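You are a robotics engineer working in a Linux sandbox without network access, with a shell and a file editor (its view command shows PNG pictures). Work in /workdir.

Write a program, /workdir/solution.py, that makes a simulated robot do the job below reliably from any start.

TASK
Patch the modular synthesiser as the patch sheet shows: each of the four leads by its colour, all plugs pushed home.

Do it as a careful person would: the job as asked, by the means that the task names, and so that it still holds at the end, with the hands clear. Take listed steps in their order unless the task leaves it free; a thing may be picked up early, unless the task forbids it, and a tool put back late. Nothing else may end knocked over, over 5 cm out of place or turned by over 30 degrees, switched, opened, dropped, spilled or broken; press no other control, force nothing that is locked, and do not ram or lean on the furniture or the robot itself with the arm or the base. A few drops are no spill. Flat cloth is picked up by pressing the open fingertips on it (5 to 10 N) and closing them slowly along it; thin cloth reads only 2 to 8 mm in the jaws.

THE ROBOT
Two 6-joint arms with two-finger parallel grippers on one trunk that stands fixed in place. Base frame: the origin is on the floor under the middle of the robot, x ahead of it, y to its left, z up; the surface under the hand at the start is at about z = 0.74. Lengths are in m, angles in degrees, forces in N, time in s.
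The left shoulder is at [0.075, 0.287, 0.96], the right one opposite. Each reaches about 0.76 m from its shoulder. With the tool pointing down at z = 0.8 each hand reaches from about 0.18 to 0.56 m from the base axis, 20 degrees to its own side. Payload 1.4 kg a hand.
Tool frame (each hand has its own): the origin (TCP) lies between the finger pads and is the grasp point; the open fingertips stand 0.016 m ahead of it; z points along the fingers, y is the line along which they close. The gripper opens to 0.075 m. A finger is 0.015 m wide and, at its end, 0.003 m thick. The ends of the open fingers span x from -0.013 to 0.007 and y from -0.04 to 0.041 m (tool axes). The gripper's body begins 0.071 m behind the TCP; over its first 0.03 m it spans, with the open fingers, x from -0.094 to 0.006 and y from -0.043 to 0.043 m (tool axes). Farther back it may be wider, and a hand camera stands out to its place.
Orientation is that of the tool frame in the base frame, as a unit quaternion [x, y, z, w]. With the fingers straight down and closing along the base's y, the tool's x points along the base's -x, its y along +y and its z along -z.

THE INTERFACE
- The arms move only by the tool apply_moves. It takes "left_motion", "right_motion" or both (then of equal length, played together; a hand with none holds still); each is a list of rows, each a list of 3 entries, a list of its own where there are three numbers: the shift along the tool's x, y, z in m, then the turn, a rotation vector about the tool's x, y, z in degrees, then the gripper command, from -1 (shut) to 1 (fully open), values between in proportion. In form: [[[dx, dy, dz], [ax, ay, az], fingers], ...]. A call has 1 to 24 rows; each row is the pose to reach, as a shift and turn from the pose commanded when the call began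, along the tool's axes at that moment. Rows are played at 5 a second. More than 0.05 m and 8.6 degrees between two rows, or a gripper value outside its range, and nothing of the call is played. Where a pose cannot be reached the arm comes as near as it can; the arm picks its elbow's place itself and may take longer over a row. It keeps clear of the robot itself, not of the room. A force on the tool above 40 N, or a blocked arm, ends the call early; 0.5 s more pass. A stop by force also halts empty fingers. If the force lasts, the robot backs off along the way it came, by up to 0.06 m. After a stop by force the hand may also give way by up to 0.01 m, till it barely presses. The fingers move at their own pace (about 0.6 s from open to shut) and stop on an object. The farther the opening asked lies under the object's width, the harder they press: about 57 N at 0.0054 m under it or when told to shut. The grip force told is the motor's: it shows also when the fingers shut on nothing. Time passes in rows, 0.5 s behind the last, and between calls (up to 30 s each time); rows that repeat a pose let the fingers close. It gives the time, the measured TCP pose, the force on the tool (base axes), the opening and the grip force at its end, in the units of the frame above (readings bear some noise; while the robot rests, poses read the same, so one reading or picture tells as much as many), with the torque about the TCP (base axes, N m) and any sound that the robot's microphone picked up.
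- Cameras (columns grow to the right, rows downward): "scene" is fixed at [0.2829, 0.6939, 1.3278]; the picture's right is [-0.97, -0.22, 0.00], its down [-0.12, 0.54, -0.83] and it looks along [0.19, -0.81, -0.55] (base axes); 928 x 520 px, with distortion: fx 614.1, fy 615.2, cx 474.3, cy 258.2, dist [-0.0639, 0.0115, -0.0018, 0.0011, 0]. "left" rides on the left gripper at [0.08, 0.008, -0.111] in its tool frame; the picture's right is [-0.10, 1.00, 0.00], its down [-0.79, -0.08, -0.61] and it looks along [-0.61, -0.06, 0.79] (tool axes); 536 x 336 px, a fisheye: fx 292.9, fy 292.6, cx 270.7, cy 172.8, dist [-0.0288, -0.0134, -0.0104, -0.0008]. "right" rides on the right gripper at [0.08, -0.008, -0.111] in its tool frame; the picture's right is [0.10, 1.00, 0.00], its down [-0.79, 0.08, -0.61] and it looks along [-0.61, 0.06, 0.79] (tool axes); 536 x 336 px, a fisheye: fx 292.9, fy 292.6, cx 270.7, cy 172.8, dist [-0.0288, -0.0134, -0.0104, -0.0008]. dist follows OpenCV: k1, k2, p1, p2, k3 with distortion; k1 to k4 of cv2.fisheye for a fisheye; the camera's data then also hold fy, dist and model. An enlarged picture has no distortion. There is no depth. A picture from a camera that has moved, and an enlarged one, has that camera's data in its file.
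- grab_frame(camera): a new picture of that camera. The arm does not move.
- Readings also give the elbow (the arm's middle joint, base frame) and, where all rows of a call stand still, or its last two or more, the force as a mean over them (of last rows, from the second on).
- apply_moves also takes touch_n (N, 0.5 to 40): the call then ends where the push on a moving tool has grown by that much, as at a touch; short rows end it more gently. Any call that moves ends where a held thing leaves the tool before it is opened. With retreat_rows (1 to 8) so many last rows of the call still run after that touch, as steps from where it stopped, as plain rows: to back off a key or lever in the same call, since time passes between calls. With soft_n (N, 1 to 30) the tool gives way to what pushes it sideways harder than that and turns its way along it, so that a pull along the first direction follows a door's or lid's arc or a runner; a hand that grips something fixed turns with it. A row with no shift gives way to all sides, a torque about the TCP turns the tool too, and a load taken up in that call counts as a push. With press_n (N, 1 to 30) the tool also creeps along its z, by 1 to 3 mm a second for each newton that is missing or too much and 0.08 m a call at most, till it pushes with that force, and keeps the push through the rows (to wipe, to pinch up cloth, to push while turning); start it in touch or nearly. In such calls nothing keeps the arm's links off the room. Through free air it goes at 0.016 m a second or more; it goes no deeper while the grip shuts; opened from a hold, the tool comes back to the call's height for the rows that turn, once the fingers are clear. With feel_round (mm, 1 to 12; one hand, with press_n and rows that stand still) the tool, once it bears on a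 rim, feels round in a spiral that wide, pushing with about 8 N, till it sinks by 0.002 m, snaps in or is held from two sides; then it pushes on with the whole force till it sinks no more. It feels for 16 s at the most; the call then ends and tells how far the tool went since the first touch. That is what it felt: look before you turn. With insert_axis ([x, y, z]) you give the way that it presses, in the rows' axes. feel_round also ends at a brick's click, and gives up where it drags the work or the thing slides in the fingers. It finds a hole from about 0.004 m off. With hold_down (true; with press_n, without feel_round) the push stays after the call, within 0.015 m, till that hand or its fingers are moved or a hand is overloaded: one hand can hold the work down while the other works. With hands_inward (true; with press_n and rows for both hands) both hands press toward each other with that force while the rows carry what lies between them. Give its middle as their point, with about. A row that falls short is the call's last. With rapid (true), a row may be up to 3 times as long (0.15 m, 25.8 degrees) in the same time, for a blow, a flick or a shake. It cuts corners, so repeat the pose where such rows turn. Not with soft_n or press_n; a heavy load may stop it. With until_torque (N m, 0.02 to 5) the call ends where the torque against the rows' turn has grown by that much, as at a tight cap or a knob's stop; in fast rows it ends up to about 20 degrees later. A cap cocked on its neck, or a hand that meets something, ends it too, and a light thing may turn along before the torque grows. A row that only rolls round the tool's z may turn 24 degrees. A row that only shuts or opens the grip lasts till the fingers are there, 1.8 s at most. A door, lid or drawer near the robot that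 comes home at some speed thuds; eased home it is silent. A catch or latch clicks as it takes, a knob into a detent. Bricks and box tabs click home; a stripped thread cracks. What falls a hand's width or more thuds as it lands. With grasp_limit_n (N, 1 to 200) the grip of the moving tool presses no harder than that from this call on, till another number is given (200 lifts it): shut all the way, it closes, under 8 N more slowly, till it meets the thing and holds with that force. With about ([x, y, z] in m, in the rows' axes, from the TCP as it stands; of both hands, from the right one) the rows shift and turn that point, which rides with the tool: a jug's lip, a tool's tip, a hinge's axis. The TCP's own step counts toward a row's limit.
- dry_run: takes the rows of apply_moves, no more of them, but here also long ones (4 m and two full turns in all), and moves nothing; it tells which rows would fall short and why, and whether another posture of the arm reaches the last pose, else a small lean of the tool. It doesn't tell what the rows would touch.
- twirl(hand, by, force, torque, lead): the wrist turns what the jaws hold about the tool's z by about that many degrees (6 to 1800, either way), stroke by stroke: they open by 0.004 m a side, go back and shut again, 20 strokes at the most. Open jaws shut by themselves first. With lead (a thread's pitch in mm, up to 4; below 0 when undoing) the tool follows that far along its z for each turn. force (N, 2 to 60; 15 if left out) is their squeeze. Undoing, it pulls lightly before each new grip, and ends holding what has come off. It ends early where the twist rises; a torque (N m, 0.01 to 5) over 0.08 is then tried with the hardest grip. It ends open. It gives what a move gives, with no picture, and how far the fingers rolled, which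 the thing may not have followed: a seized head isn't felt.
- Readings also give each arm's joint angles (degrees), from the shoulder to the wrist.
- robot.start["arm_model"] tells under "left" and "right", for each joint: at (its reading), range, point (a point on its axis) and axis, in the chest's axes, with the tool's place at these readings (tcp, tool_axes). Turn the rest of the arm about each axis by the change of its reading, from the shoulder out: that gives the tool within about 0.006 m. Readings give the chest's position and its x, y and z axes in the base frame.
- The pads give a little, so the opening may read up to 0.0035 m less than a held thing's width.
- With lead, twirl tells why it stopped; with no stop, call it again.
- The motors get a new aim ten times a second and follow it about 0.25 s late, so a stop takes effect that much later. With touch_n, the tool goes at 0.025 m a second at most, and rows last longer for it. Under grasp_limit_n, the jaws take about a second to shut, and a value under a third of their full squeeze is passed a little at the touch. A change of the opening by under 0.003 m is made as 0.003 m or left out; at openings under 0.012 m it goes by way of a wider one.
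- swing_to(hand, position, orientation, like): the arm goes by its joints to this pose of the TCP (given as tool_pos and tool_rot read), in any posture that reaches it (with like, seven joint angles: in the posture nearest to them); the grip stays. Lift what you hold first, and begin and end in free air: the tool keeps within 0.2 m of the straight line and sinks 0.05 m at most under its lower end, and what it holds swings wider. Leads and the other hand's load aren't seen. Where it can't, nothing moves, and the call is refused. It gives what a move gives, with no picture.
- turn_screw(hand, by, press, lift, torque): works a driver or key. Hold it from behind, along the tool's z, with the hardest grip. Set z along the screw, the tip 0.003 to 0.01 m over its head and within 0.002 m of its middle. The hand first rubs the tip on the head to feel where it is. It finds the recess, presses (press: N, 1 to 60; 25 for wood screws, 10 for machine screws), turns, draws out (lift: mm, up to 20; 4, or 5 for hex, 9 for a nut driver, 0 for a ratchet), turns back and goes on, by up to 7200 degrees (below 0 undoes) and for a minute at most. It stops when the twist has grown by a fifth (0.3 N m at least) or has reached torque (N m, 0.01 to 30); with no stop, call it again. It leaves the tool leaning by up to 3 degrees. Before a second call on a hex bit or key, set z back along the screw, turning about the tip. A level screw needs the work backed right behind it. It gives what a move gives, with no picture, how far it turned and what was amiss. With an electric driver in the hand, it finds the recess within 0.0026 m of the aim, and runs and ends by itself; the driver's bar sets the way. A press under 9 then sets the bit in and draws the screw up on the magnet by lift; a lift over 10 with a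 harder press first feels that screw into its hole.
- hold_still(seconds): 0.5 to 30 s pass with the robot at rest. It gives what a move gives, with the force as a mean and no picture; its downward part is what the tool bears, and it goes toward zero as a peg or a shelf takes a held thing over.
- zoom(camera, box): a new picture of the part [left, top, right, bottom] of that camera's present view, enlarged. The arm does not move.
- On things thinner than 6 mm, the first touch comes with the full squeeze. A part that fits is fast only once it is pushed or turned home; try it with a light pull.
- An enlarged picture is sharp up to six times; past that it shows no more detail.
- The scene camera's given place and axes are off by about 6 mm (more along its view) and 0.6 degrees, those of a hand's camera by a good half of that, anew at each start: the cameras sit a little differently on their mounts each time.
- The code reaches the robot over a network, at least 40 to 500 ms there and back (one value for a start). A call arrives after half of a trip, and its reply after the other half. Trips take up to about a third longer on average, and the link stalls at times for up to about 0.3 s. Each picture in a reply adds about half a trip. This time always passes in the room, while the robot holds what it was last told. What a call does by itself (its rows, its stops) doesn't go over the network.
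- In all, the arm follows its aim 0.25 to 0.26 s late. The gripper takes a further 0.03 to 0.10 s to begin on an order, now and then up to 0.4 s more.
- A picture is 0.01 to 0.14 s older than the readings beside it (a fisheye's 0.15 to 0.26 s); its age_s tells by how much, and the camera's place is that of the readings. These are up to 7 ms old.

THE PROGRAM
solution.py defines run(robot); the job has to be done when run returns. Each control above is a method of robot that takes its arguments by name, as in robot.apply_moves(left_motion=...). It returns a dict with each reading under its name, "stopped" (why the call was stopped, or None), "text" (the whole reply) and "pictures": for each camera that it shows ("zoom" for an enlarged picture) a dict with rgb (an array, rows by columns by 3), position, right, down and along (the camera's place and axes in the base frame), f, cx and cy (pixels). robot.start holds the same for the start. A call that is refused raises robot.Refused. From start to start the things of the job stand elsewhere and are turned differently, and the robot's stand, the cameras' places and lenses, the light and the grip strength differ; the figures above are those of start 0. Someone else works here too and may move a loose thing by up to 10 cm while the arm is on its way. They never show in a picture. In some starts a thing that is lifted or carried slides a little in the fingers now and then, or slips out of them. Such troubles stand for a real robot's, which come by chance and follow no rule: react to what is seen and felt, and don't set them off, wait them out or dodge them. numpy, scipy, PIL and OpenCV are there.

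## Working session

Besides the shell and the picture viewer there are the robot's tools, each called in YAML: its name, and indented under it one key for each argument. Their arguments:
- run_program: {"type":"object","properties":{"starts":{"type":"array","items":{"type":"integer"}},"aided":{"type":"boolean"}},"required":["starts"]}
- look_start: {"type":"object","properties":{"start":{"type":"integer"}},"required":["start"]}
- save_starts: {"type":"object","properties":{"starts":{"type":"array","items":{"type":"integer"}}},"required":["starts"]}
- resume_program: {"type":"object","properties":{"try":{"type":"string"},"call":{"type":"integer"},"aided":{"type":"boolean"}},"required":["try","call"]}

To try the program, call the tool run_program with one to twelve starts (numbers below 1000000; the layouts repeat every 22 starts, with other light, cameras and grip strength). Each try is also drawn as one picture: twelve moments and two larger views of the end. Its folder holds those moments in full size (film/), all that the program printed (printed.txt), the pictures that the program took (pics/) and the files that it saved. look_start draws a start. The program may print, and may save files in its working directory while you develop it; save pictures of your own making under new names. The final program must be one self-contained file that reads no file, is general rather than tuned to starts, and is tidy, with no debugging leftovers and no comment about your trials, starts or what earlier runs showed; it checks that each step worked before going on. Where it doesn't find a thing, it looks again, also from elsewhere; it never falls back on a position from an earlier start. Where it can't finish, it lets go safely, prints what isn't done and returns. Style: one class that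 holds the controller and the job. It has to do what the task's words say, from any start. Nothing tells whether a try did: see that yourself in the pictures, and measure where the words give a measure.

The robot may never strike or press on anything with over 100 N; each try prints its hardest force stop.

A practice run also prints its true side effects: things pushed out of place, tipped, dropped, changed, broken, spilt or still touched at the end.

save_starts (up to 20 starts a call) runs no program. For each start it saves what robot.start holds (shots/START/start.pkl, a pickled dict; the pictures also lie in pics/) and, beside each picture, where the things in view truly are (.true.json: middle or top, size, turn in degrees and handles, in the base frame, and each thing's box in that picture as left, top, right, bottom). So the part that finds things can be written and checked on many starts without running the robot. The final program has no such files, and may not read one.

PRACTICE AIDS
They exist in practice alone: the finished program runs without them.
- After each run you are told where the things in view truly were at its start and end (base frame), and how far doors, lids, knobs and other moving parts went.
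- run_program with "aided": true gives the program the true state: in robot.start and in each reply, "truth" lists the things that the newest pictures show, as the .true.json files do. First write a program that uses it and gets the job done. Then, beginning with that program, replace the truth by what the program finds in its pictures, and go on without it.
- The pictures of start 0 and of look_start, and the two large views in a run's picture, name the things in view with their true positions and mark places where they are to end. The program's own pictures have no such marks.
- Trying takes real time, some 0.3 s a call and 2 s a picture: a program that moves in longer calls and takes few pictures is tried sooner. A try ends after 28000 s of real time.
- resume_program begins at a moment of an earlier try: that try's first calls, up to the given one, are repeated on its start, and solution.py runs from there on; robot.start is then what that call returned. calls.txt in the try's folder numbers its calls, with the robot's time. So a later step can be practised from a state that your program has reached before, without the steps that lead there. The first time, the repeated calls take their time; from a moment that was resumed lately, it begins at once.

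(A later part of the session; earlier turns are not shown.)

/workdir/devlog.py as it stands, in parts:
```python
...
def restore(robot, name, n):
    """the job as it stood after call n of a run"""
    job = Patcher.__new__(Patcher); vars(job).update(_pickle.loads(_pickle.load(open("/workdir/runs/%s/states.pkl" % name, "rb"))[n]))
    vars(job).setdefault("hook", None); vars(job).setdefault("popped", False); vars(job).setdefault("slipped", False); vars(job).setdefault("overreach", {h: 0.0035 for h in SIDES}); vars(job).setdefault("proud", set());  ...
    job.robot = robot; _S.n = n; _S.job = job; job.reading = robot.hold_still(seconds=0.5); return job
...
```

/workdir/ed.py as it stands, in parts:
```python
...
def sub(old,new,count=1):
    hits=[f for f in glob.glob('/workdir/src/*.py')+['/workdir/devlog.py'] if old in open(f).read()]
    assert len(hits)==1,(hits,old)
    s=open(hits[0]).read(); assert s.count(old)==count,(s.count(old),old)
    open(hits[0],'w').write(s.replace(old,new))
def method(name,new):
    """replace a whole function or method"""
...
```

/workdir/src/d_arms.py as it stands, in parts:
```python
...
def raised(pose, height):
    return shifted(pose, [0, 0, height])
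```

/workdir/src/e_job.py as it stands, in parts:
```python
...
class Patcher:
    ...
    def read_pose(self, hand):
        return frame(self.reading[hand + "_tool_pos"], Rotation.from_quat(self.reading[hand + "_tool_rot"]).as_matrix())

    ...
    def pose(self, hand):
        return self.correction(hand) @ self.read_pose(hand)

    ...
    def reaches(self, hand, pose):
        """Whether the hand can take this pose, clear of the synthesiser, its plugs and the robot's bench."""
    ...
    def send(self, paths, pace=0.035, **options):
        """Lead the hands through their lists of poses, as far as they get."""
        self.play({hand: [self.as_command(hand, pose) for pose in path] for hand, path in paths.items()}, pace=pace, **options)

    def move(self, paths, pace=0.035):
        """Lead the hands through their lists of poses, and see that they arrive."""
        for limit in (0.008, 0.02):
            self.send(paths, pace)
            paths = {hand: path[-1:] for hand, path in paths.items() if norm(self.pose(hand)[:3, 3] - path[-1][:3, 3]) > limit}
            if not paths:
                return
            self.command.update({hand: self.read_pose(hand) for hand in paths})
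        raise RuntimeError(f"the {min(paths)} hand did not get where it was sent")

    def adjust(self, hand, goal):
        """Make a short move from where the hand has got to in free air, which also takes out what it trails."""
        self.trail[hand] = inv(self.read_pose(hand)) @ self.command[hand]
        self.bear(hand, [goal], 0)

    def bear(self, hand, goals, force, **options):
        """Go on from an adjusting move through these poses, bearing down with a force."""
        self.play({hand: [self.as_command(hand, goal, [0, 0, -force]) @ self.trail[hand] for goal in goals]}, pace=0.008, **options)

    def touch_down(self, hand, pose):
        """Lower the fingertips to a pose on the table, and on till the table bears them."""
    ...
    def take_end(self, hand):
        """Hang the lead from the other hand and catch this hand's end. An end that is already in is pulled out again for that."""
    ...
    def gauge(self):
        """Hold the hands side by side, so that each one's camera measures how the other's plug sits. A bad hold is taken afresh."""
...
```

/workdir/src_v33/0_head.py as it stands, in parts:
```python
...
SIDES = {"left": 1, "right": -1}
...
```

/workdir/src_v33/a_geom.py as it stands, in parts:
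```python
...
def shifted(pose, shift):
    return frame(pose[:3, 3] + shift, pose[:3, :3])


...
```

```bash
cd /workdir && sed -n 460,895p src/e_job.py
```

```text
                return tool
        raise RuntimeError(f"the {hand} hand cannot hold the lead up")

    def sight_hanging(self, hand, plug, box, reach):
        view = self.look(hand, box)
        return view, hanging_plug(view, self.colour, plug, reach)

    def locate_hanging(self, hand):
        """Look at the hanging plug from several sides. Gives three sightings that agree, else none."""
        sightings, plug = [], far_end(self.pose(OTHER[hand]) @ self.held[OTHER[hand]])
        for yaw, higher in ((-85, 0), (-58, 0), (-32, 0), (-45, 0.06), (-70, 0.06), (-95, 0.03), (-58, -0.03)):
            place = middle_of(plug) + [0, 0, 0.05 + higher * (not sightings)]
            station = backed(shifted(self.station(hand, 0, 0, 0, yaw, 56), place), 0.11)
            if self.reaches(hand, station) and self.allows({hand: [station]}):
                self.send({hand: [station]})
                view, seen = self.sight_hanging(hand, plug, WIDE_BOX, 0.12)
                if seen is not None:
                    sightings = sightings[-2:] + [(view, seen)]
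                    plug, disagreement = triangulated(sightings)
                    if len(sightings) == 3 and disagreement < 0.004:
                        return sightings
        return []

    def way_in(self, hand, sightings, least_gap):
        """The heading and lean that get the hand to the hanging plug with this gap to its cable; None if there are none."""
        plug = triangulated(sightings)[0]
        cable = cable_over([view for view, _ in sightings], self.colour, plug)
        ways = grid(SIDES[hand] * np.arange(-110, -9, 10), [GRIP_LEAN, GRIP_LEAN - 4, GRIP_LEAN + 10])
        gaps = np.array([clearance(catching_pose(plug, *way), cable) for way in ways])
        costs = np.abs(ways - [-45 * SIDES[hand], GRIP_LEAN]) @ [0.0001, 0.0015] - np.minimum(gaps, 0.012)
        for index in np.argsort(costs):
            path = [backed(catching_pose(plug, *ways[index]), distance) for distance in (0.07, 0.035, 0)]
            if gaps[index] > least_gap and all(self.reaches(hand, pose) for pose in path) and self.allows({hand: path}):
                return ways[index]
        return None

    def close_in(self, hand, sightings, way):
        """Bring the fingers round the hanging plug, looking again as they come, and grip it. False if that fails.

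        The views misjudge the plug's distance, alike each time, so the hand reaches on by what it found wanting before.
        """
        def short_of(plug, distance):
            return backed(catching_pose(plug, *way), distance - self.overreach[hand])

        plug = triangulated(sightings)[0]
        self.opening[hand] = 0.05
        self.send({hand: [short_of(plug, 0.075), short_of(plug, 0.04)]}, 0.025)
        if norm(self.pose(hand)[:3, 3] - short_of(plug, 0.04)[:3, 3]) > 0.012:
            return False
        for distance, opening in ((0.02, 0.04), (0.003, 0.03)):
            self.opening[hand] = opening
            self.adjust(hand, short_of(plug, distance))
            view, seen = self.sight_hanging(hand, plug, PLUG_BOX, 0.025)
            if seen is not None:
                plug = triangulated(sightings + 4 * [(view, seen)])[0]
        self.opening[hand] = 0.018
        self.adjust(hand, short_of(plug, 0))
        if not self.shut_on(hand, shifted(plug, short_of(plug, 0)[:3, 3] - catching_pose(plug, *way)[:3, 3])):
            return False
        self.overreach[hand] += 0.6 * np.clip(GRIP_DEPTH - grip_of(self.held[hand])[1], -0.005, 0.005)
        if not sits_right(self.held[hand], True):
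            del self.held[hand]
        return hand in self.held

    def withdraw(self, hand):
        """Open the fingers and take them back from a hanging lead, and out to the hand's own side."""
        self.grip(hand, 0.04)
        back = backed(self.pose(hand), 0.06)
        self.send({hand: [back, self.station(hand, 0.34, max(SIDES[hand] * back[1, 3] + 0.04, 0.16), 0.9, -60, 50)]}, 0.025)

    def catch(self, hand):
        """Take the plug that hangs from the other hand. If it hangs awkwardly, that hand turns the lead."""
        for heading, least_gap in ((50, 0.003), (95, 0), (50, -0.015), (95, -0.03), (-120, -0.015), (-170, -0.03)):
            self.opening[hand] = FULL_WIDTH
            self.send({OTHER[hand]: [self.hanging_pose(OTHER[hand], heading)]}, 0.02)
            sightings = self.locate_hanging(hand)
            way = self.way_in(hand, sightings, least_gap) if sightings else None
            if way is not None and self.close_in(hand, sightings, way):
                return
            self.withdraw(hand)
        self.lay_down()
        raise RuntimeError(f"the {hand} hand did not catch the hanging plug")

    def side_by_side(self, middle, z):
        """Bring the hands to one height, first parting them if one stands over the other."""
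        goals = {hand: tool_pose([0.38, middle + side * 0.075, z], -side * 25, 50) for hand, side in SIDES.items()}
        self.move({hand: [raised(goal, 0.55 * (self.pose(hand)[2, 3] - z)), goal] for hand, goal in goals.items()}, 0.025)

    def take_end(self, hand):
        """Hang the lead from the other hand and catch this hand's end. An end that is already in is pulled out again for that."""
        holder = OTHER[hand]
        if (self.colour, holder) in self.seated:
            self.unplug(holder)
        if hand in self.held:
            self.side_by_side(0, 0.96)
            self.send({holder: [self.hanging_pose(holder, 50)], hand: [self.station(hand, 0.39, 0.09, 0.92, -50, 55)]}, 0.025)
            del self.held[hand]
            self.withdraw(hand)
        else:
            self.hoist(holder)
        self.catch(hand)

    def take_lead(self, attempt):
        """Get each loose end of a lead into a hand, held for plugging."""
        loose = self.loose_ends(self.colour)
        if len(loose) == 2 and not self.held:
            self.pick_up(attempt)
        for hand in sorted(loose, key=lambda hand: hand in self.held):
            if hand not in self.held or not sits_right(self.held[hand], len(loose) == 1):
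                self.take_end(hand)

    # ------------------------------------------------------------ plugging in

    def upright(self, hand, place, height):
        """The tool pose that stands the held plug over a place on the panel, with its tip at this height.

        The hand faces inward no more than its reach demands, to stay clear of the plugs beside it.
        """
        way = placed(self.panel, place) - self.arms[hand].points[0]
        yaw = np.degrees(np.arctan2(way[1], way[0])) - heading_of(self.panel)
        yaw = -SIDES[hand] * np.clip(-SIDES[hand] * yaw, 0, np.interp(norm(way[:2]), [0.65, 0.69], [25, 40]))
        plug = self.panel @ flat_frame(place + [0, 0, height + PIN_LENGTH], yaw) @ standing()
        return plug @ inv(self.held.get(hand, ideal_hold()))

    def tip(self, hand):
        """Where the held plug's tip is in the panel's frame."""
        return placed(inv(self.panel) @ self.pose(hand) @ self.held[hand], [-PIN_LENGTH, 0, 0])

    def sight_panel(self, hand, box):
        """Take the panel's pose from a fresh view of this hand. Gives the view; None if it doesn't show the panel."""
        view = self.look(hand, box)
        pose = self.track_panel(view)
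        if pose is None:
            return None
        self.panel = view.pose @ pose
        return view

    def follow_panel(self, hand):
        """Sight the panel from close over it, where the view is too flat for more than a small correction."""
        view = self.look(hand, PANEL_BOX)
        pose, _, count = fit_panel(view, inv(view.pose) @ self.panel, True, (8, 5, 3, 2), (0.002, 0.008))
        if count >= 40:
            self.panel = view.pose @ pose

    def gauge(self):
        """Hold the hands side by side, so that each one's camera measures how the other's plug sits. A bad hold is taken afresh."""
        middle = placed(self.panel, np.mean(list(self.patch[self.colour].values()), 0))[1]
        for attempt in range(8):
            self.side_by_side(middle, 0.88 + 0.02 * (attempt % 2))
            bad = [hand for hand in self.held if not self.measure_lean(hand, len(self.held) == 1 or attempt > 3)]
            if not bad:
                return
            if attempt % 2:
                self.take_end(bad[0])
        raise RuntimeError(f"a {self.colour} plug does not sit right in the fingers")

    def measure_lean(self, hand, at_a_pinch):
        watcher = OTHER[hand]
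        focus, *middle = self.lens[watcher]
        x, y, z = placed(self.mount[watcher] @ inv(self.pose(watcher)), middle_of(self.pose(hand) @ self.held[hand]))
        centre = middle + focus * np.arctan2(np.hypot(x, y), z) * unit(np.array([x, y]))
        view = self.look(watcher, np.rint(np.r_[centre - 45, centre + 45]).astype(int).tolist())
        held = fit_held_plug(view, self.colour, inv(view.pose) @ self.pose(hand), self.held[hand])
        if held is not None:
            self.held[hand] = held
        return held is not None and sits_right(held, at_a_pinch) and (at_a_pinch or self.within_easy_reach(hand))

    def within_easy_reach(self, hand):
        """Whether the hand gets the plug that it holds into its jack with the elbow still well bent."""
        goal = self.upright(hand, self.patch[self.colour][hand], -PIN_LENGTH)
        angles = solve(self.arms[hand], goal)
        return norm(forward(self.arms[hand], angles)[0] - goal) < 1e-3 and angles[2] > 0.65

    def approach(self, hand, jack):
        """Bring a plug before its jack and sight the panel from there. The other hand keeps beside it, or out of the way."""
        other = OTHER[hand]
        self.park(other, placed(self.panel, jack)[1])
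        waiting_place = np.array([-0.09, jack[1] + SIDES[other] * 0.14, 0])
        beside = {other: [self.upright(other, waiting_place, 0.035)]} if other in self.held else {}
        for back, height in ((0.04, 0.03), (0.07, 0.06), (0.04, 0.04), (0.1, 0.09)):
            self.move({hand: [self.upright(hand, jack - [back, 0, 0], height)], **beside}, 0.025)
            if (self.sight_panel(hand, PANEL_BOX) or self.sight_panel(hand, WIDE_BOX)) and back < 0.05:
                return
        self.find_panel()
        raise RuntimeError("the panel is not where it was")

    def aim(self, hand, jack):
        """Bring the held plug's tip just short of a jack and just over the panel. Gives the way that the hand faces there."""
        self.follow_panel(hand)
        ahead = unit((inv(self.panel) @ self.pose(hand))[:3, 2] * [1, 1, 0])
        for _ in range(5):
            self.adjust(hand, self.upright(hand, jack - 0.004 * ahead, 0.003))
            self.follow_panel(hand)
            miss = self.tip(hand) - jack
            if abs(np.cross(miss, ahead)[2]) < 0.0008 and -0.006 < miss @ ahead < -0.002:
                break
        return ahead

    def find_hole(self, hand, jack, shift):
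        """Get the tip into a jack's mouth. The camera tells depth poorly, so the tip lands short and slides ahead."""
        self.move({hand: [self.upright(hand, jack + shift, 0.014)]}, 0.015)
        self.inspect(hand, 0.0003)
        if not sits_right(self.held[hand], True):
            return False
        ahead = self.aim(hand, jack + shift)
        start = self.tip(hand) * [1, 1, 0]
        for stretch in np.arange(0, 0.016, 0.001).reshape(-1, 4):
            self.bear(hand, [self.upright(hand, start + way * ahead, 0) for way in stretch], 2.5)
            self.follow_panel(hand)
            if self.tip(hand)[2] < -0.0023:
                return True
        return False

    def leaning(self, hand, mouth, depth, pitch, roll=0):
        """The tool pose that holds the plug so deep in a jack, leant about the jack's mouth by these angles."""
        pose = self.upright(hand, mouth, -depth)
        lean = np.radians(pitch) * pose[:3, 1] + np.radians(roll) * np.cross(pose[:3, 1], self.panel[:3, 2])
        return nudged(pose, np.r_[0, 0, 0, lean], placed(self.panel, mouth))

    def ease_in(self, hand):
        """Sink the pin from the jack's mouth to its catch. Gives the lean at which it went; None if it sticks."""
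        for pitch, force in ((0, 4), (0, 7), (3, 7), (-3, 7), (6, 7), (-6, 7)):
            self.bear(hand, [self.leaning(hand, self.tip(hand) * [1, 1, 0], 0.006, pitch)] * 2, force)
            self.follow_panel(hand)
            if self.tip(hand)[2] < -0.0045:
                return pitch
        return None

    def draw_out(self, hand):
        """Pull a plug that has not snapped in out of its jack. False if it sits fast there after all."""
        self.send({hand: [raised(self.pose(hand), 0.025)]}, 0.006)
        if self.tip(hand)[2] < 0:
            self.play({hand: [self.as_command(hand, raised(self.pose(hand), 0.01), [0, 0, 8])] * 3}, pace=0.01)
        self.play({hand: [self.read_pose(hand)]})
        return self.tip(hand)[2] > -0.002

    def seat(self, hand, jack):
        """Steer the held plug into a jack and push it home. If it wedges, draw it out, measure it again and begin anew."""
        for back in (0, 0.003, 0, 0.006, 0, 0.003):
            self.snapped = False
            self.approach(hand, jack)
            pitch = self.ease_in(hand) if self.find_hole(hand, jack, [-back, 0, 0]) else None
            self.snapped = self.snapped or pitch is not None and self.push_home(hand, pitch) or not self.draw_out(hand)
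            if self.snapped:
                return
            over, before = self.tip(hand) * [1, 1, 0], np.array([-0.08, jack[1], 0])
            self.move({hand: [self.upright(hand, over, 0.02), self.upright(hand, before, 0.03)]}, 0.025)
            self.gauge()
            self.find_panel()
        raise RuntimeError("a plug does not go into its jack")

    def pressing(self, hand, pose, force):
        """The command that presses the plug down with a force, or with as much of it as the soft arm can give."""
        arm = self.arms[hand]
        way = np.r_[0.2 * unit(pose[:2, 2]), -1] * np.sign(force)
        for part in np.arange(abs(force), 0, -1.0):
            command = self.as_command(hand, pose, part * way)
            if norm(solve(arm, command) - self.angles(hand)) < GREATEST_TWIST and norm(command[:3, 3] - pose[:3, 3]) < GREATEST_LAG:
                return command
        return self.as_command(hand, pose)

    def push_home(self, hand, pitch):
        """Push the entered plug harder and harder till it snaps in, rocking it so that it cannot wedge. Then ease off."""
        mouth = self.tip(hand) * [1, 1, 0]
        stages = [(12, 0, 0), (16, 0, 0)]
        stages += [(force, lean, roll) for force, swing, roll in ((19, 4, 0), (22, 7, 0), (26, 7, 1.5), (29, 7, -1.5))
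                   for lean in swing * np.array([0, 0.5, 1, 0.5, 0, -0.5, -1, -0.5])]
        for force, lean, roll in stages:
            pose = self.leaning(hand, mouth, 0.011, pitch + lean, roll)
            self.play({hand: [self.pressing(hand, pose, force)]}, pace=0.02)
            if self.snapped or self.reading["stopped"]:
                break
        if self.snapped and not self.reading["stopped"]:
            self.play({hand: [self.pressing(hand, self.leaning(hand, mouth, 0.014, pitch + lean + extra, roll), force + 2)
                              for extra in (0, 2, 2, 0, 0, -2, -2, 0)]})
        if not self.reading["stopped"]:
            self.play({hand: [self.pressing(hand, pose, part) for part in np.linspace(force, 0, 5)[1:]]})
        self.play({hand: [self.read_pose(hand)]})
        return self.snapped

    def let_go(self, hand):
        """Open the fingers a little and draw them back off a plug that stands in the panel."""
        self.held.pop(hand, None)
        self.grip(hand, 0.018)
        self.move({hand: [self.pose(hand) @ frame([0, 0, -0.05])]}, 0.015)
        self.opening[hand] = 0.05
        self.move({hand: [shifted(self.pose(hand), [-0.01, 0, 0.04])]})

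    def gap_under(self, hand, jack):
        """How far the plug in a jack is seen to stand off the panel."""
        view = self.sight_panel(hand, PANEL_BOX) or self.sight_panel(hand, WIDE_BOX)
        if view is None:
            return 0
        guess = inv(view.pose) @ self.panel @ standing(jack)
        pose, share = fit_plug(view, tint_of(view.rgb, self.colour), guess, [0.005, 0.0005, 0.0003, 1e-4, 0.01, 0.03])
        return (inv(self.panel) @ view.pose @ pose)[2, 3] if share > 0.5 else 0

    def take_standing(self, hand, jack, gap):
        """Grip a plug that stands in its jack, so far off the panel."""
        self.approach(hand, jack)
        self.opening[hand] = PICK_WIDTH
        grasp = self.upright(hand, jack, gap - PIN_LENGTH)
        self.move({hand: [grasp @ frame([0, 0, -0.04]), grasp @ frame([0, 0, -0.012])]}, 0.015)
        self.adjust(hand, grasp)
        if not grips_plug(self.grip(hand, 0)):
            self.let_go(hand)
            raise RuntimeError("a plug in the panel cannot be gripped")
        self.held[hand], self.snapped = ideal_hold(), False

    def release(self, hand, jack):
        """Let go of a plug that stands in its jack and look whether it is home. If it isn't, take it again and push."""
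        self.proud.add((self.colour, hand))
        for pushes_left in (2, 1, 0):
            self.let_go(hand)
            gap = self.gap_under(hand, jack)
            if gap < 0.0025:
                self.proud.remove((self.colour, hand))
                break
            if pushes_left:
                self.take_standing(hand, jack, gap)
                self.push_home(hand, 0)
        self.move({hand: [shifted(self.pose(hand), [-0.04, SIDES[hand] * 0.04, 0.01])]})

    def unplug(self, hand):
        """Pull this hand's end of the lead out of its jack, harder and harder and rocking it. It comes away held for plugging."""
        jack = self.seated[self.colour, hand]
        self.take_standing(hand, jack, 0)
        mouth, self.popped = self.tip(hand) * [1, 1, 0], False
        for force, lean in [*product((10, 12, 14, 16, 18), [0]), *product((20, 24, 28), (3, 6, 0, -3, -6, 0))]:
            self.play({hand: [self.pressing(hand, self.leaning(hand, mouth, 0.011, lean), -force)]}, pace=0.02)
            if self.popped or self.tip(hand)[2] > 0.015:
                break
        if not self.popped and norm(self.reading[hand + "_force"]) > SNAG_FORCE:
            self.send({hand: [self.leaning(hand, mouth, 0.012, 0)]}, 0.01)
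        self.play({hand: [self.read_pose(hand)]})
        if not self.popped and self.tip(hand)[2] < 0:
            self.release(hand, jack)
            raise RuntimeError("a plug does not come out of its jack")
        del self.seated[self.colour, hand]
        self.move({hand: [raised(self.pose(hand), 0.025)]}, 0.015)
        self.inspect(hand, 0.003)

    def plug_in(self):
        """Plug in the held ends of a lead, the one for the back row or nearer the middle first."""
        jacks = self.patch[self.colour]
        self.gauge()
        for hand in sorted(self.held, key=lambda hand: (-jacks[hand][0], abs(jacks[hand][1]))):
            try:
                self.seat(hand, jacks[hand])
            finally:
                if self.snapped:
                    self.seated[self.colour, hand] = jacks[hand]
            self.release(hand, jacks[hand])
        self.panel = levelled(self.panel)

    def back_off(self):
        """After a mishap: take the free hands up and out, and the others up from the panel, as far as they get."""
        self.panel = levelled(self.panel)
        for hand in SIDES:
            here = self.pose(hand)
            if hand in self.held:
                self.send({hand: [raised(here, np.clip(0.88 - here[2, 3], 0, 0.06))]}, 0.015)
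            else:
                self.opening[hand] = np.clip(self.reading[hand + "_width"], PICK_WIDTH, FULL_WIDTH)
                clear, out = raised(here, max(0.9 - here[2, 3], 0)), self.station(hand, 0.31, 0.4, 0.97, 0, -3)
                self.send({hand: [clear, shifted(clear, [0, SIDES[hand] * 0.1, 0]), out]}, 0.025)

    def lay_down(self):
        """Put what the hands hold back on the table, drawing out a lead that hangs, and raise them."""
        places = {hand: self.pose(hand)[:3, 3] for hand in self.held}
        self.held.clear()
        goals = {}
        for hand, (x, y, z) in places.items():
            aside = SIDES[hand] * y + 0.4 * max(z - 0.85, 0) * (len(places) == 1)
            goals[hand] = self.station(hand, np.clip(x, 0.29, self.panel[0, 3] - 0.18), aside, TABLE_Z + 0.03, -20, 0)
        for height in (0.1, 0):
            self.send({hand: [raised(goal, np.clip(places[hand][2] - goal[2, 3], 0, height))]
                       for hand, goal in goals.items()}, 0.02)
        for hand in goals:
            self.grip(hand, PICK_WIDTH)
        self.send({hand: [raised(goal, 0.12)] for hand, goal in goals.items()}, 0.02)

    def loose_ends(self, colour):
        return [hand for hand in SIDES if (colour, hand) not in self.seated]

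    def patch_lead(self, colour):
        """Plug in both ends of a lead. After a mishap, go on with what is still held."""
        self.colour, self.hook = colour, None
        for attempt in range(8):
            if not self.loose_ends(colour):
                break
            try:
                self.take_lead(attempt)
                self.plug_in()
            except Exception as trouble:
                print(f"Trouble with the {colour} lead: {trouble}.")
                with suppress(RuntimeError, self.robot.Refused):
                    self.back_off()
        self.lay_down()

    def check_plugs(self):
        """Look over the panel, and count a plug as loose again if no view shows it in its jack."""
        sightings = self.find_panel()
        for (colour, hand), jack in list(self.seated.items()):
            barrel = jack + grid([0], [0], np.linspace(0.003, 0.023, 11))
            if len(sightings) == 2 and all(tinted_share(view, placed(pose, barrel), colour) < 0.1 for view, pose in sightings):
                del self.seated[colour, hand]

    def report(self):
        for colour in COLOURS:
            if self.loose_ends(colour):
                print(f"Not done: the {colour} lead has {len(self.loose_ends(colour))} of its plugs still loose.")
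        for colour, _ in self.proud:
            print(f"Not done: a {colour} plug does not look pushed home.")

    def run(self):
        """Do the job. Leads that use the front row go last, as their plugs would stand in the way of the back row."""
        try:
            self.calibrate_cameras()
            self.calibrate_arms()
            self.read_patch()
            for _ in range(2):
                for colour in sorted(COLOURS, key=lambda colour: -min(jack[0] for jack in self.patch[colour].values())):
                    self.patch_lead(colour)
                self.check_plugs()
                if not any(map(self.loose_ends, COLOURS)):
                    break
            for hand in SIDES:
                self.park(hand)
        except Exception as trouble:
            print(f"Stopping: {trouble}.")
        self.report()


def run(robot):
    Patcher(robot).run()
```

```bash
cd /workdir && cat src/0_head.py devlog.py tc.py build.sh ed.py
```

```text
"""Patch a modular synthesiser as its patch sheet shows.

The hand cameras first calibrate the arms on the panel and read the sheet. Then, lead by lead, one hand lifts a plug off
the table, the other catches the plug that hangs from it, and each steers its plug into a jack and pushes till it snaps.
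Lengths are in metres and forces in newtons.
"""
from contextlib import suppress
from itertools import product
from types import SimpleNamespace

import cv2
import numpy as np
from numpy.linalg import inv, norm
from scipy import ndimage
from scipy.optimize import least_squares
from scipy.spatial.transform import Rotation

# The synthesiser's make. Its frame lies in the middle of the panel, with x to the back, y to the left and z up.
TABLE_Z = 0.74
PANEL_Z = 0.798
PANEL_DEPTH = 0.13
MODULE_WIDTH = 0.06
KNOB_X = 0.0225
CHEEK_Y = 0.157
FOOT_X, FOOT_Y = 0.05, 0.138
RING_RADIUS = 0.00525
JACKS = {name: np.array([x, y, 0.0]) for name, x, y in [
    ("OSCILLATOR RAMP", -0.012, 0.135), ("OSCILLATOR PULSE", -0.012, 0.105), ("OSCILLATOR PITCH", -0.045, 0.12),
    ("FILTER IN", -0.012, 0.075), ("FILTER OUT", -0.012, 0.045), ("FILTER CUTOFF", -0.045, 0.06),
    ("WAVE SINE", -0.012, 0.015), ("WAVE STEP", -0.012, -0.015),
    ("ENVELOPE GATE", -0.012, -0.045), ("ENVELOPE OUT", -0.012, -0.075),
    ("AMPLIFIER IN", -0.012, -0.105), ("AMPLIFIER OUT", -0.012, -0.135), ("AMPLIFIER LEVEL", -0.045, -0.12)]}
MODULE_COLOURS = np.array([[180, 191, 203], [70, 73, 82], [143, 184, 206], [197, 197, 168], [74, 85, 100]], float)
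RING_COLOUR = np.array([122, 134, 146.])
SCREW_COLOUR = np.array([178, 187, 198.])
CASE_COLOUR = np.array([30, 33, 35.])
CHEEK_COLOUR = np.array([150, 110, 90.])
PAPER_COLOUR = np.array([210, 213, 205.])

# The leads. A plug's frame lies on its barrel's face, with x toward the cable.
COLOURS = ("red", "blue", "yellow", "green")
PIN_LENGTH = 0.014
BARREL_LENGTH = 0.026
BARREL_RADIUS = 0.0051
# A plug's outline. Sides: distance from the barrel's face, radius, taper. Rims: distance, radius, offset, facing.
PLUG_SIDES = np.array([[along, BARREL_RADIUS, 0] for along in np.linspace(0.002, 0.0245, 16)]
                      + [[0.0006, 0.00485, -0.4], [0.0275, 0.0034, 0], [0.0287, 0.0034, 0], [0.031, 0.003, 0]])
PLUG_RIMS = np.array([[0, 0.00455, side, -1] for side in np.linspace(0.0021, 0.0039, 6)]
                     + [[0.026, 0.0047, side, 1] for side in (0.0038, 0.004, 0.0042)])

# The robot. Its soft joints press only as hard as the command lies beyond the tool, which it may by so far or so many radians.
SIDES = {"left": 1, "right": -1}
OTHER = {"left": "right", "right": "left"}
STIFFNESS = np.array([80, 80, 80, 10, 10, 10.])
GREATEST_LAG, GREATEST_TWIST = 0.195, 0.39
FULL_WIDTH = 0.075
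FINGERTIP = 0.016
FINGER_THICKNESS = 0.00333
BENCH_EDGE, BENCH_TOP = 0.17, 0.87

# The parts of a hand camera's view that are enlarged.
WIDE_BOX = [100, 0, 436, 336]
FINGER_BOX = [165, 60, 375, 270]
PANEL_BOX = [150, 0, 390, 240]
PLUG_BOX = [210, 90, 330, 210]

# The way of working. A plug is held for plugging so far along its barrel, so deep and at this lean in degrees.
GRIP_PLACE, GRIP_DEPTH, GRIP_LEAN = 0.012, 0.0035, 27
PICK_WIDTH = 0.022
PICK_PITCH = -30
SNAG_FORCE = 6.2
CATCHING_PLACE = np.array([0.39, 0, 0.86])
MAP_CORNER, MAP_CELL, MAP_SHAPE = np.array([0.15, -0.5, TABLE_Z + 0.002]), 0.004, (110, 250)


# ================================================================ development logging (not in the final file)
import time as _time, pickle as _pickle, functools as _ft, traceback as _tb
np.set_printoptions(suppress=True, linewidth=220, precision=1)
_LOG = open("trace.txt", "w"); _VIEWS = []; _S = SimpleNamespace(n=0, depth=0, truth={}, t0=_time.time())
def tool_angles(pose):
    return Rotation.from_matrix(pose[:3, :3] * [-1, 1, -1]).as_euler("ZYX", degrees=True) * [1, -1, 1]
def _p(*a):
    print("%3d" % _S.n, " " * _S.depth, *a, file=_LOG, flush=True)
def _fmt(v):
    if isinstance(v, np.ndarray) and v.shape == (4, 4): return "<%s h%.0f>" % (v[:3, 3] * 1e3, heading_of(v))
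    if isinstance(v, np.ndarray): return str(v * 1e3) if v.size < 7 else "arr"
    if isinstance(v, (list, tuple)): return "[" + ",".join(_fmt(k) for k in v[:4]) + "]"
    if isinstance(v, float): return "%.4f" % v
    if isinstance(v, (str, bool, int, np.bool_)) or v is None: return str(v)
    return getattr(v, "__name__", "_")
class _Robot:
    def __init__(s, r): s.r = r; s.start = r.start; s.Refused = r.Refused
    def __getattr__(s, name):
        def call(**kw):
            if hasattr(_S, "job"): _STATES[_S.n] = _pickle.dumps({k: v for k, v in vars(_S.job).items() if k not in ("robot", "reading")})
            assert _S.n < 1500
            _S.n += 1; t = _time.time(); m = getattr(s.r, name)(**kw)
            if m.get("truth") is not None: _S.truth = m["truth"]
            if name == "dry_run" and "short" in m["text"]: _p("dry", m["text"][:200])
            if name == "apply_moves":
                hs = [h for h in SIDES if h + "_motion" in kw]
                extra = [l for l in m["text"].split("\n") if not l.startswith(("time", "left_", "right_", "chest", "left joints", "right joints"))]
                _p("mv", "t%.0f r%.1f" % (m["time"], _time.time() - t), len(kw[hs[0] + "_motion"]), *["%s %s %s F%s w%.1f g%.0f" % (h[0], np.array(m[h + "_tool_pos"]) * 1e3,
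                   tool_angles(frame(0, Rotation.from_quat(m[h + "_tool_rot"]).as_matrix())), np.array(m[h + "_force"]), m[h + "_width"] * 1e3, m[h + "_finger_force"]) for h in hs], m["stopped"] or "", extra or "")
            return m
        return call
def _wrap(name, after=None):
    f = getattr(Patcher, name)
    @_ft.wraps(f)
    def g(self, *a, **k):
        if after is None: _p(">", name, *map(_fmt, a))
        _S.depth += 1
        try: r = f(self, *a, **k)
        except Exception as e:
            _S.depth -= 1; _p("!", name, repr(e), "" if isinstance(e, RuntimeError) else _tb.format_exc()[-400:]); raise
        _S.depth -= 1
        if after: after(self, r, *a)
        elif r is not None: _p("<", name, _fmt(r))
        return r
    setattr(Patcher, name, g)
def _true_plug(colour, near):
    c = [t for t in _S.truth if t["name"] == str(colour) + " patch plug"]
    return min(c, key=lambda t: norm(t["centre"] - near)) if c else None
def _look(self, v, hand, box):
    _VIEWS.append(dict(n=_S.n, hand=hand, f=v.f, centre=v.centre, pose=v.pose, tool=v.tool, width=self.reading[hand + "_width"], held=self.held.get(hand), panel=self.panel, truth=_S.truth, colour=self.colour))
def _held(self, hand):
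    H = self.held[hand]
    return "grip %s axis %.1f %.1f" % (placed(inv(H), [0, 0, FINGERTIP]) * 1e3, np.degrees(np.arctan2(-H[2, 0], -H[0, 0])), np.degrees(np.arcsin(H[1, 0])))
def _inspect(self, r, hand, *a):
    _p("inspect", r, _held(self, hand))
def _sight(self, r, hand, *a):
    out = ""
    if hand in self.held:
        out = "pitch %.1f " % np.degrees(np.arcsin((inv(self.panel) @ self.pose(hand) @ self.held[hand])[0, 0])) + "tip %s" % (self.tip(hand) * 1e3)
        cen = placed(self.pose(hand) @ self.held[hand], [0.01, 0, 0]); t = _true_plug(self.colour, cen)
        if t: out += " true plug %s tilt %s" % (np.array(t["centre"]) * 1e3, t["tilt"])
    _p("sight", r is not None, _fmt(self.panel), out)
def _near(self, r, hand, *a):
    t = r is not None and _true_plug(self.colour, middle_of(r))
    _p("plug_near", _fmt(r), "err %s %.0f tilt %.1f true %.0f" % ((placed(r, [0.01, 0, 0]) - t["centre"]) * 1e3, (heading_of(r) - t["yaw"] + 90) % 360 - 180, np.degrees(np.arcsin(r[2, 0])), 90 - t["tilt"]) if t else "")
def _explain(self, r, s):
    _p("explain", r, len(s), {h: np.degrees(e) for h, e in self.joint_error.items()}, {h: (self.mount[h][:3, 3] - self.told_mount[h][:3, 3]) * 1e3 for h in SIDES}, _fmt(self.panel))
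_LAG = []
def _lag(self, r, commands, *a):
    for h in commands:
        _LAG.append(dict(n=_S.n, hand=h, cmd=solve(self.arms[h], self.command[h]), read=solve(self.arms[h], self.read_pose(h)), angles=self.angles(h), force=self.reading[h + "_force"],
                         stopped=self.reading["stopped"], path=[solve(self.arms[h], c) for c in commands[h]], held=h in self.held, tip=self.tip(h) if h in self.held else None))
    for h in commands:
        if h in self.held and -0.025 < self.tip(h)[2] < -0.002 and self.tip(h)[0] > -0.065:
            t = _true_plug(self.colour, self.pose(h)[:3, 3]); _p("   tip", self.tip(h) * 1e3, t and (np.array(t["centre"]) * 1e3, t["tilt"]))
_wrap("play", _lag)
def _lean(self, r, hand, *a):
    t = _true_plug(self.colour, self.pose(hand)[:3, 3])
    _p("lean", r, _held(self, hand), "tilt %.1f" % np.degrees(np.arccos((self.pose(hand) @ self.held[hand])[2, 0])), t and t["tilt"])
_wrap("measure_lean", _lean)
def _hang(self, r, hand, *a):
    t = r[1] is not None and _true_plug(self.colour, middle_of(r[1]))
    _p("hanging", _fmt(r[1]), "lean %s" % np.degrees(r[1][:2, 0]) if r[1] is not None else "", "err %s true tilt %d" % ((placed(r[1], [0.01, 0, 0]) - t["centre"]) * 1e3, t["tilt"]) if t else "")
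_wrap("sight_hanging", _hang)
_wrap("look", _look); _wrap("inspect", _inspect); _wrap("sight_panel", _sight); _wrap("follow_panel", _sight); _wrap("explain", _explain)
for _n in [n for n in vars(Patcher) if not n.startswith("_") and n not in ("pull_on within_easy_reach best_grasp sight_hanging way_in withdraw hanging_pose side_by_side shut_on_table send home_spot loose_ends report measure_lean choose_plug look inspect follow_panel sight_panel plug_near explain read_pose angles correction pose as_command reaches play move adjust grip station park first_grasp free_hands track_panel plugging_grasp carrying_grasp upright tip run touch_down way_beside free_spots rows allows waiting bear pressing leaning".split())]: _wrap(_n)
_STATES = {}
_pn, _rb = plug_near, room_beside
def plug_near(view, colour, *a):
    r = _pn(view, colour, *a); _near(_S.job, r, None); return r
def room_beside(*a):
    r = _rb(*a); _p("room", r * 1e3); return r
_init = Patcher.__init__
def _init2(self, robot):
    _S.job = self; _init(self, robot)
Patcher.__init__ = _init2
def restore(robot, name, n):
    """the job as it stood after call n of a run"""
    job = Patcher.__new__(Patcher); vars(job).update(_pickle.loads(_pickle.load(open("/workdir/runs/%s/states.pkl" % name, "rb"))[n]))
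    vars(job).setdefault("hook", None); vars(job).setdefault("popped", False); vars(job).setdefault("slipped", False); vars(job).setdefault("overreach", {h: 0.0035 for h in SIDES}); vars(job).setdefault("proud", set()); vars(job).setdefault("colour", None)
    job.robot = robot; _S.n = n; _S.job = job; job.reading = robot.hold_still(seconds=0.5); return job
_run = run
def run(robot):
    try: globals().get("experiment", _run)(_Robot(robot))
    except Exception as e: _p(_tb.format_exc()[-600:] if not isinstance(e, RuntimeError) else ""); print("FAILED", repr(e))
    finally:
        _pickle.dump(_VIEWS, open("views.pkl", "wb")); _pickle.dump(_LAG, open("lag.pkl", "wb")); _pickle.dump(_STATES, open("states.pkl", "wb")); print("calls", _S.n, "real %.0f" % (_time.time() - _S.t0))
# compact trace: tc.py RUN pattern|number [lines]
import sys,re,glob
d=sorted(glob.glob(f'/workdir/runs/{sys.argv[1]}*'))[-1]; L=open(d+'/trace.txt').read().split('\n')
a=sys.argv[2]; i=next(i for i,l in enumerate(L) if (l.split()[:1] and l.split()[0].isdigit() and int(l.split()[0])>=int(a) if a.isdigit() else re.search(a,l)))
out=[]
for l in L[i:]:
    l=re.sub(r' +',' ',l).replace('[ ','[').replace(' ]',']').replace('hand out of reach, approached as far as the arm can','OOR').strip()
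    l=re.sub(r"'stops so far: [^']*',? ?",'',l).replace('[]','').replace('. ',' ').replace('.]',']')
    l=re.sub(r'mv t\d+ r[\d.]+ ','',l); l=re.sub(r'sight True <[^>]*>','S',l).replace('true plug ','T').replace('array','').replace(' tip in tool','')
    l=l.replace('the arm would meet the other arm','ARM').replace('hand would fall short','short')
    if ' dry ' in l: l=l[:70]
    if re.match(r'\d+ tip ',l) and out: out[-1]=re.sub(r' [lr] \[[^\]]*\]','',out[-1],count=1)+' '+l.split(' ',1)[1].replace(',',''); continue
    out.append(l[:220])
print('\n'.join(out[:int(sys.argv[3]) if len(sys.argv)>3 else 999]))
#!/bin/bash
# ./build.sh [final | experiment.py]
cd /workdir; cat src/[0a-z]_*.py > solution.py
[ "$1" = final ] || cat devlog.py $1 >> solution.py
python -m py_compile solution.py && wc -l solution.py
import glob
def sub(old,new,count=1):
    hits=[f for f in glob.glob('/workdir/src/*.py')+['/workdir/devlog.py'] if old in open(f).read()]
    assert len(hits)==1,(hits,old)
    s=open(hits[0]).read(); assert s.count(old)==count,(s.count(old),old)
    open(hits[0],'w').write(s.replace(old,new))
def method(name,new):
    """replace a whole function or method"""
    import re
    for f in glob.glob('/workdir/src/*.py'):
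        s=open(f).read()
        m=re.search(r'^( *)def %s\(.*?(?=^\1def |^\1# ---|^def |^class |^# ---|\Z)'%name,s,re.S|re.M)
        if m:
            gap=m.group(0)[len(m.group(0).rstrip('\n')):]
            open(f,'w').write(s[:m.start()]+(new.strip('\n')+gap if new.strip() else '')+s[m.end():]); return
    assert 0,name
```

```bash
cd /workdir && python tc.py 041_start259 205 70
```

```text
205 7 l [420.6 72.5 859.1] [2.3 48 -9.5] F[0.7 -0.8 -0.1] w29.8 g0 
206 8 l [329.5 259.2 972.7] [2.8 1.7 -2.7] F[-1.7 -0.1 -0.6] w74.5 g0 
206 > draw right [<[380 -384.4 1030] h-180>]
207 3 r [317.6 -393.3 971.3] [15.2 -8.5 -1.3] F[-3.8 0.5 -0.9] w9.2 g52 
208 3 r [331.8 -393.2 983.4] [11.9 -2.4 -1.9] F[2.2 -0.1 1] w9.2 g52 
209 3 r [343.9 -393.4 994] [8.4 3.1 -2.1] F[-0.1 1.3 -0.3] w9.2 g52 
210 3 r [356.2 -394.5 1004.9] [5.4 8.6 -1.9] F[-0.6 -0.7 -0.3] w9.2 g52 
211 3 r [370.5 -395.2 1017.1] [2.1 15 -1.5] F[1 0.9 0.4] w9.2 g52 
212 3 r [383.8 -395.4 1030.1] [-1.3 20.8 -0.6] F[-1 0.8 -0.5] w9.2 g52 
212 < draw True
212 > catch left
213 24 r [351 42.1 1145.9] [-54.7 -7.8 30.5] F[1 1 1.3] w9.2 g52 
213 > locate_hanging left
215 16 l [390.5 100.1 930.6] [-86.6 59.5 2.7] F[-0.7 -1.2 -0.1] w74.5 g0 
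216 hanging <[396.7 -0.6 866.2] h5> lean [9.5 0.9] err [-14.6 -5.4 -3] true tilt 14
218 5 l [347.6 81.7 953.9] [-56.1 60.7 -2.5] F[1.7 -0.1 0.5] w74.5 g0 
219 hanging <[403.8 4.7 866.4] h-13> lean [5.1 -1.2] err [-8.3 -0.5 -2.7] true tilt 14
221 5 l [308.6 55.4 957.2] [-23.3 60.2 -10.4] F[1.1 -0.5 -0.6] w74.5 g0 
222 hanging <[399.4 19.5 870.7] h-44> lean [10 -9.7] err [-11.9 12.8 1.4] true tilt 14
222 < locate_hanging [[_,<[396.7 -0.6 866.2] h5>],[_,<[403.8 4.7 866.4] h-13>],[_,<[399.4 19.5 870.7] h-44>]]
223 > close_in left [[_,<[396.7 -0.6 866.2] h5>],[_,<[403.8 4.7 866.4] h-13>],[_,<[399.4 19.5 870.7] h-44>]] [-10000 27000]
224 7 l [356.8 4.8 909.9] [-11.3 53.2 0.3] F[-1.5 1.3 0.9] w49.6 g0 
225 4 l [377.8 -0.8 905.9] [-12 53.8 1.1] F[-0.2 -0.2 0.6] w39.6 g0 
226 hanging <[399.8 18.5 869.5] h-54> lean [6.6 -8.9] err [-12 11.9 0.3] true tilt 14
227 4 l [396.2 -5.5 906.7] [-11.6 54.6 0.7] F[-0.5 0.1 -0.8] w29.5 g0 
228 hanging <[399.8 18.6 869.7] h-51> lean [7.4 -9.1] err [-11.9 12 0.5] true tilt 14
229 2 l [399.4 -4.6 902.9] [-12.1 54.1 1.6] F[-0.2 1.1 0.7] w17.5 g0 
229 > shut_on left <[399.3 19.1 869.5] h-44>
230 4 l [399.9 -5.1 903.3] [-12.5 54.1 1.5] F[0.2 -0.6 1.4] w9.6 g52 
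231 inspect True grip [10.5 -0 -4.6] axis 27.3 -0.1
231 < shut_on True
231 < close_in True
231 > take_end right
232 19 l [398.1 5.2 909.2] [-14 53.6 0.1] F[0.9 -1.3 -0.1] w9.6 g52 r [359.7 15 1124.4] [-40.2 7.3 30.6] F[-1.9 -0.4 -0.6] w9.2 g52 ['left OOR: row 4 (row 4: ARM; short by 0.009 m and 2.0 degrees)', 'right OOR: row 4 (ro
233 11 l [398.1 5.2 909.2] [-14 53.6 0.1] F[-0.3 -0.7 -0.2] w9.6 g52 r [359.7 15.1 1124.6] [-40.4 7.3 30.7] F[-0.1 0.1 -0.4] w9.2 g52 ['left OOR: row 1 (row 1: ARM; short by 0.009 m and 1.0 degrees)', 'right OOR: row 1 (
233 ! take_end RuntimeError('the left hand did not get where it was sent')
233 ! take_lead RuntimeError('the left hand did not get where it was sent')
233 > back_off
234 2 l [398.1 5.2 909.2] [-14 53.6 0.1] F[0.1 -0.5 1.2] w9.6 g52 
235 2 r [359.7 15.1 1124.6] [-40.4 7.3 30.7] F[-0.1 0 0.5] w9.2 g52 
235 > take_lead 1
235 > take_end right
236 15 l [398.1 5.3 909.2] [-14 53.6 0.1] F[-0.1 -1.2 -0.6] w9.6 g52 r [359.7 15.1 1124.6] [-40.4 7.3 30.7] F[-0.2 0.3 0.1] w9.2 g52 ['left OOR: row 1 (row 1: ARM; short by 0.006 m and 1.0 degrees)', 'right OOR: row 1 (r
237 11 l [398.1 5.3 909.2] [-14 53.6 0.1] F[0.8 -0.6 -0.3] w9.6 g52 r [359.7 15.1 1124.6] [-40.3 7.5 30.8] F[0.1 -0.6 -0.1] w9.2 g52 ['left OOR: row 1 (row 1: ARM; short by 0.009 m and 1.0 degrees)', 'right OOR: row 1 (r
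237 ! take_end RuntimeError('the left hand did not get where it was sent')
237 ! take_lead RuntimeError('the left hand did not get where it was sent')
237 > back_off
238 2 l [398.3 5.6 909.1] [-14 53.6 0.1] F[0.5 -0.8 -0.1] w9.6 g52 
239 2 r [359.7 15.1 1124.7] [-40.3 7.5 30.8] F[-0.5 0.4 -0.4] w9.2 g52 
239 > take_lead 2
239 > take_end right
240 15 l [398.3 5.7 909] [-14 53.6 0.1] F[0.7 -1.3 0] w9.6 g52 r [359.5 14.6 1124.9] [-39.7 7.7 30.6] F[-2 -1.4 -1.1] w9.2 g52 ['left OOR: row 1 (row 1: ARM; short by 0.006 m and 1.0 degrees)', 'right OOR: row 1 (row 1: 
241 11 l [398.3 5.7 909] [-14 53.6 0.1] F[-0.3 0 -0.5] w9.6 g52 r [359.5 14.5 1125.1] [-39.8 7.8 30.6] F[0 -0.7 -0.8] w9.2 g52 ['left OOR: row 1 (row 1: ARM; short by 0.009 m and 1.0 degrees)', 'right OOR: row 1 (row 1: 
241 ! take_end RuntimeError('the left hand did not get where it was sent')
241 ! take_lead RuntimeError('the left hand did not get where it was sent')
241 > back_off
242 2 l [398.3 5.7 909] [-14 53.6 0.1] F[0.3 -0.6 -0.4] w9.6 g52 
243 2 r [359.6 14.5 1125.2] [-39.8 7.8 30.6] F[-0.8 -1.5 -1.2] w9.2 g52 
243 > take_lead 3
243 > take_end right
244 15 l [398.4 5.8 908.9] [-14 53.6 0.1] F[0.4 0 0.6] w9.6 g52 r [359.6 14.5 1125.2] [-39.8 7.8 30.6] F[-1.6 -1.2 -0.2] w9.2 g52 ['left OOR: row 1 (row 1: ARM; short by 0.006 m and 1.0 degrees)', 'right OOR: row 1 (row 
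245 11 l [398.4 5.8 908.9] [-14 53.6 0.1] F[0.3 -1.1 -0.3] w9.6 g52 r [359.6 14.5 1125.2] [-39.8 7.7 30.7] F[-1 0.1 -1.3] w9.2 g52 ['left OOR: row 1 (row 1: ARM; short by 0.009 m and 1.0 degrees)', 'right OOR: row 1 (row
245 ! take_end RuntimeError('the left hand did not get where it was sent')
245 ! take_lead RuntimeError('the left hand did not get where it was sent')
245 > back_off
246 2 l [398.4 5.8 908.9] [-14 53.6 0.1] F[-0.8 -1.4 -0.3] w9.6 g52 
247 2 r [359.6 14.5 1125.3] [-39.8 7.7 30.7] F[-0.8 -0.1 -0.5] w9.2 g51 
247 > take_lead 4
247 > take_end right
248 15 l [398.4 5.9 908.9] [-14 53.6 0.1] F[0.9 -1.4 -0.5] w9.6 g52 r [359.7 14.5 1125.3] [-39.8 7.7 30.7] F[-0.8 0.3 -0.9] w9.2 g52 ['left OOR: row 1 (row 1: ARM; short by 0.006 m and 1.0 degrees)', 'right OOR: row 1 (r
```

```bash
cd /workdir && cat > t70.py <<'E'
import glob,re,sys
for d in sorted(glob.glob('runs/0[34]*')):
    try: L=open(d+'/trace.txt').read().split('\n')
    except: continue
    last=None; out=[]
    for l in L:
        m=re.match(r'\s*(\d+)\s+[><!] (\w+)',l)
        if m: last=l.split()[1]+m.group(2)
        if ' mv ' in l and 'out of reach' in l:
            why=re.search(r'\(row \d+: ([^;]*);',l)
            out.append((l.split()[0],last,(why.group(1) if why else '?')[:40]))
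    if out: print(d[5:],len(out),out[:4])
E
python t70.py | cut -c1-330
```

```text
030_start134 34 [('93', '>locate_hanging', 'the arm would meet the other arm'), ('226', '>locate_hanging', 'the arm would meet the other arm'), ('257', '<close_in', 'joint 4 at its end (1 is at the shoulder'), ('272', '>lay_down', 'joint 4, 5 at its end (1 is at the shoul')]
031_start129 41 [('109', '>close_in', 'joint 4 at its end (1 is at the shoulder'), ('271', '>close_in', 'joint 4 at its end (1 is at the shoulder'), ('301', '>close_in', 'joint 4 at its end (1 is at the shoulder'), ('338', '>close_in', 'joint 5 at its end (1 is at the shoulder')]
031_start133 3 [('45', '>pull_out', "the arm can't take that pose from this p"), ('48', '>catch', 'joint 3, 4 at its end (1 is at the shoul'), ('50', '>lay_down', "the arm can't take that pose from this p")]
031_start134 1 [('79', '>close_in', "the arm would meet the robot's body")]
031_start145 34 [('77', '>close_in', 'joint 4 at its end (1 is at the shoulder'), ('232', '<locate_hanging', 'joint 4 at its end (1 is at the shoulder'), ('233', '<locate_hanging', 'joint 4 at its end (1 is at the shoulder'), ('269', '>close_in', "the arm would meet the robot's body")]
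032_start136 3 [('73', '>pinch_case', 'the arm would meet the other arm'), ('74', '>pinch_case', 'the arm would meet the other arm'), ('75', '>back_off', 'the arm would meet the other arm')]
032_start139 4 [('224', '>pinch_case', 'the arm would meet the other arm'), ('225', '>pinch_case', 'the arm would meet the other arm'), ('286', '>pick', "the arm can't take that pose from this p"), ('287', '>pick', "the arm can't take that pose from this p")]
036_start231 1 [('415', '>back_off', 'joint 6 at its end (1 is at the shoulder')]
036_start232 4 [('162', '>find_hole', 'the arm is stretched'), ('163', '>find_hole', 'the arm is stretched'), ('172', '<aim', 'the arm is stretched'), ('179', '>push_home', 'the arm is stretched')]
036_start235 2 [('584', '>lay_down', "the arm can't take that pose from this p"), ('586', '>lay_down', 'joint 4 at its end (1 is at the shoulder')]
037_start238 2 [('606', '>close_in', 'joint 4 at its end (1 is at the shoulder'), ('608', '>close_in', 'joint 4 at its end (1 is at the shoulder')]
041_start259 174 [('232', '>take_end', 'the arm would meet the other arm'), ('233', '>take_end', 'the arm would meet the other arm'), ('236', '>take_end', 'the arm would meet the other arm'), ('237', '>take_end', 'the arm would meet the other arm')]
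```

```bash
cd /workdir && ls runs/041_start259/ runs/041_start259/film | head -40; sed -n 228,236p runs/041_start259/calls.txt | cut -c1-200
```

```text
runs/041_start259/:
calls.txt
film
film.png
lag.pkl
pics
printed.txt
solution.py
states.pkl
trace.txt
views.pkl

runs/041_start259/film:
00_0s.png
01_40s.png
02_86s.png
03_122s.png
04_196s.png
05_271s.png
06_418s.png
07_573s.png
08_705s.png
09_825s.png
10_1018s.png
11_1165s.png
228 303.7 s zoom
229 305.1 s apply_moves
230 306.9 s apply_moves
231 307.1 s zoom
232 308.9 s apply_moves
233 309.9 s apply_moves
234 311.1 s apply_moves
235 312.3 s apply_moves
236 313.4 s apply_moves
```

```bash
cd /workdir && cat > /tmp/p.py <<'E'
from ed import *
method("move", '''
    def move(self, paths, pace=0.035):
        """Lead the hands through their lists of poses, and see that they arrive."""
        for limit in (0.008, 0.02):
            self.send(paths, pace)
            if "meet the other arm" in self.reading["text"]:
                self.part_arms()
            paths = {hand: path[-1:] for hand, path in paths.items() if norm(self.pose(hand)[:3, 3] - path[-1][:3, 3]) > limit}
            if not paths:
                return
            self.command.update({hand: self.read_pose(hand) for hand in paths})
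        raise RuntimeError(f"the {min(paths)} hand did not get where it was sent")

    def part_arms(self):
        """Make room between the arms: the upper hand rises a little, and each goes out to its side if it is free to."""
        upper = max(SIDES, key=lambda hand: self.pose(hand)[2, 3])
        paths = {hand: [shifted(self.pose(hand), [0, side * out, 0.015 * (hand == upper)]) for out in (0, 0.05)]
                 for hand, side in SIDES.items()}
        self.send({hand: path for hand, path in paths.items() if all(self.reaches(hand, pose) for pose in path)}, 0.015)
''')
sub('''            self.send({hand: [raised(goal, np.clip(places[hand][2] - goal[2, 3], 0, height))]
                       for hand, goal in goals.items()}, 0.02)
''','''            with suppress(RuntimeError):
                self.move({hand: [raised(goal, np.clip(places[hand][2] - goal[2, 3], 0, height))]
                           for hand, goal in goals.items()}, 0.02)
''')
E
PYTHONPATH=. python /tmp/p.py
cat > x9.py <<'E'

def experiment(robot):
    j = restore(robot, "041_start259", 231)
    j.take_end("right")
    j.gauge()
E
./build.sh x9.py
```

```text
1862 solution.py
```

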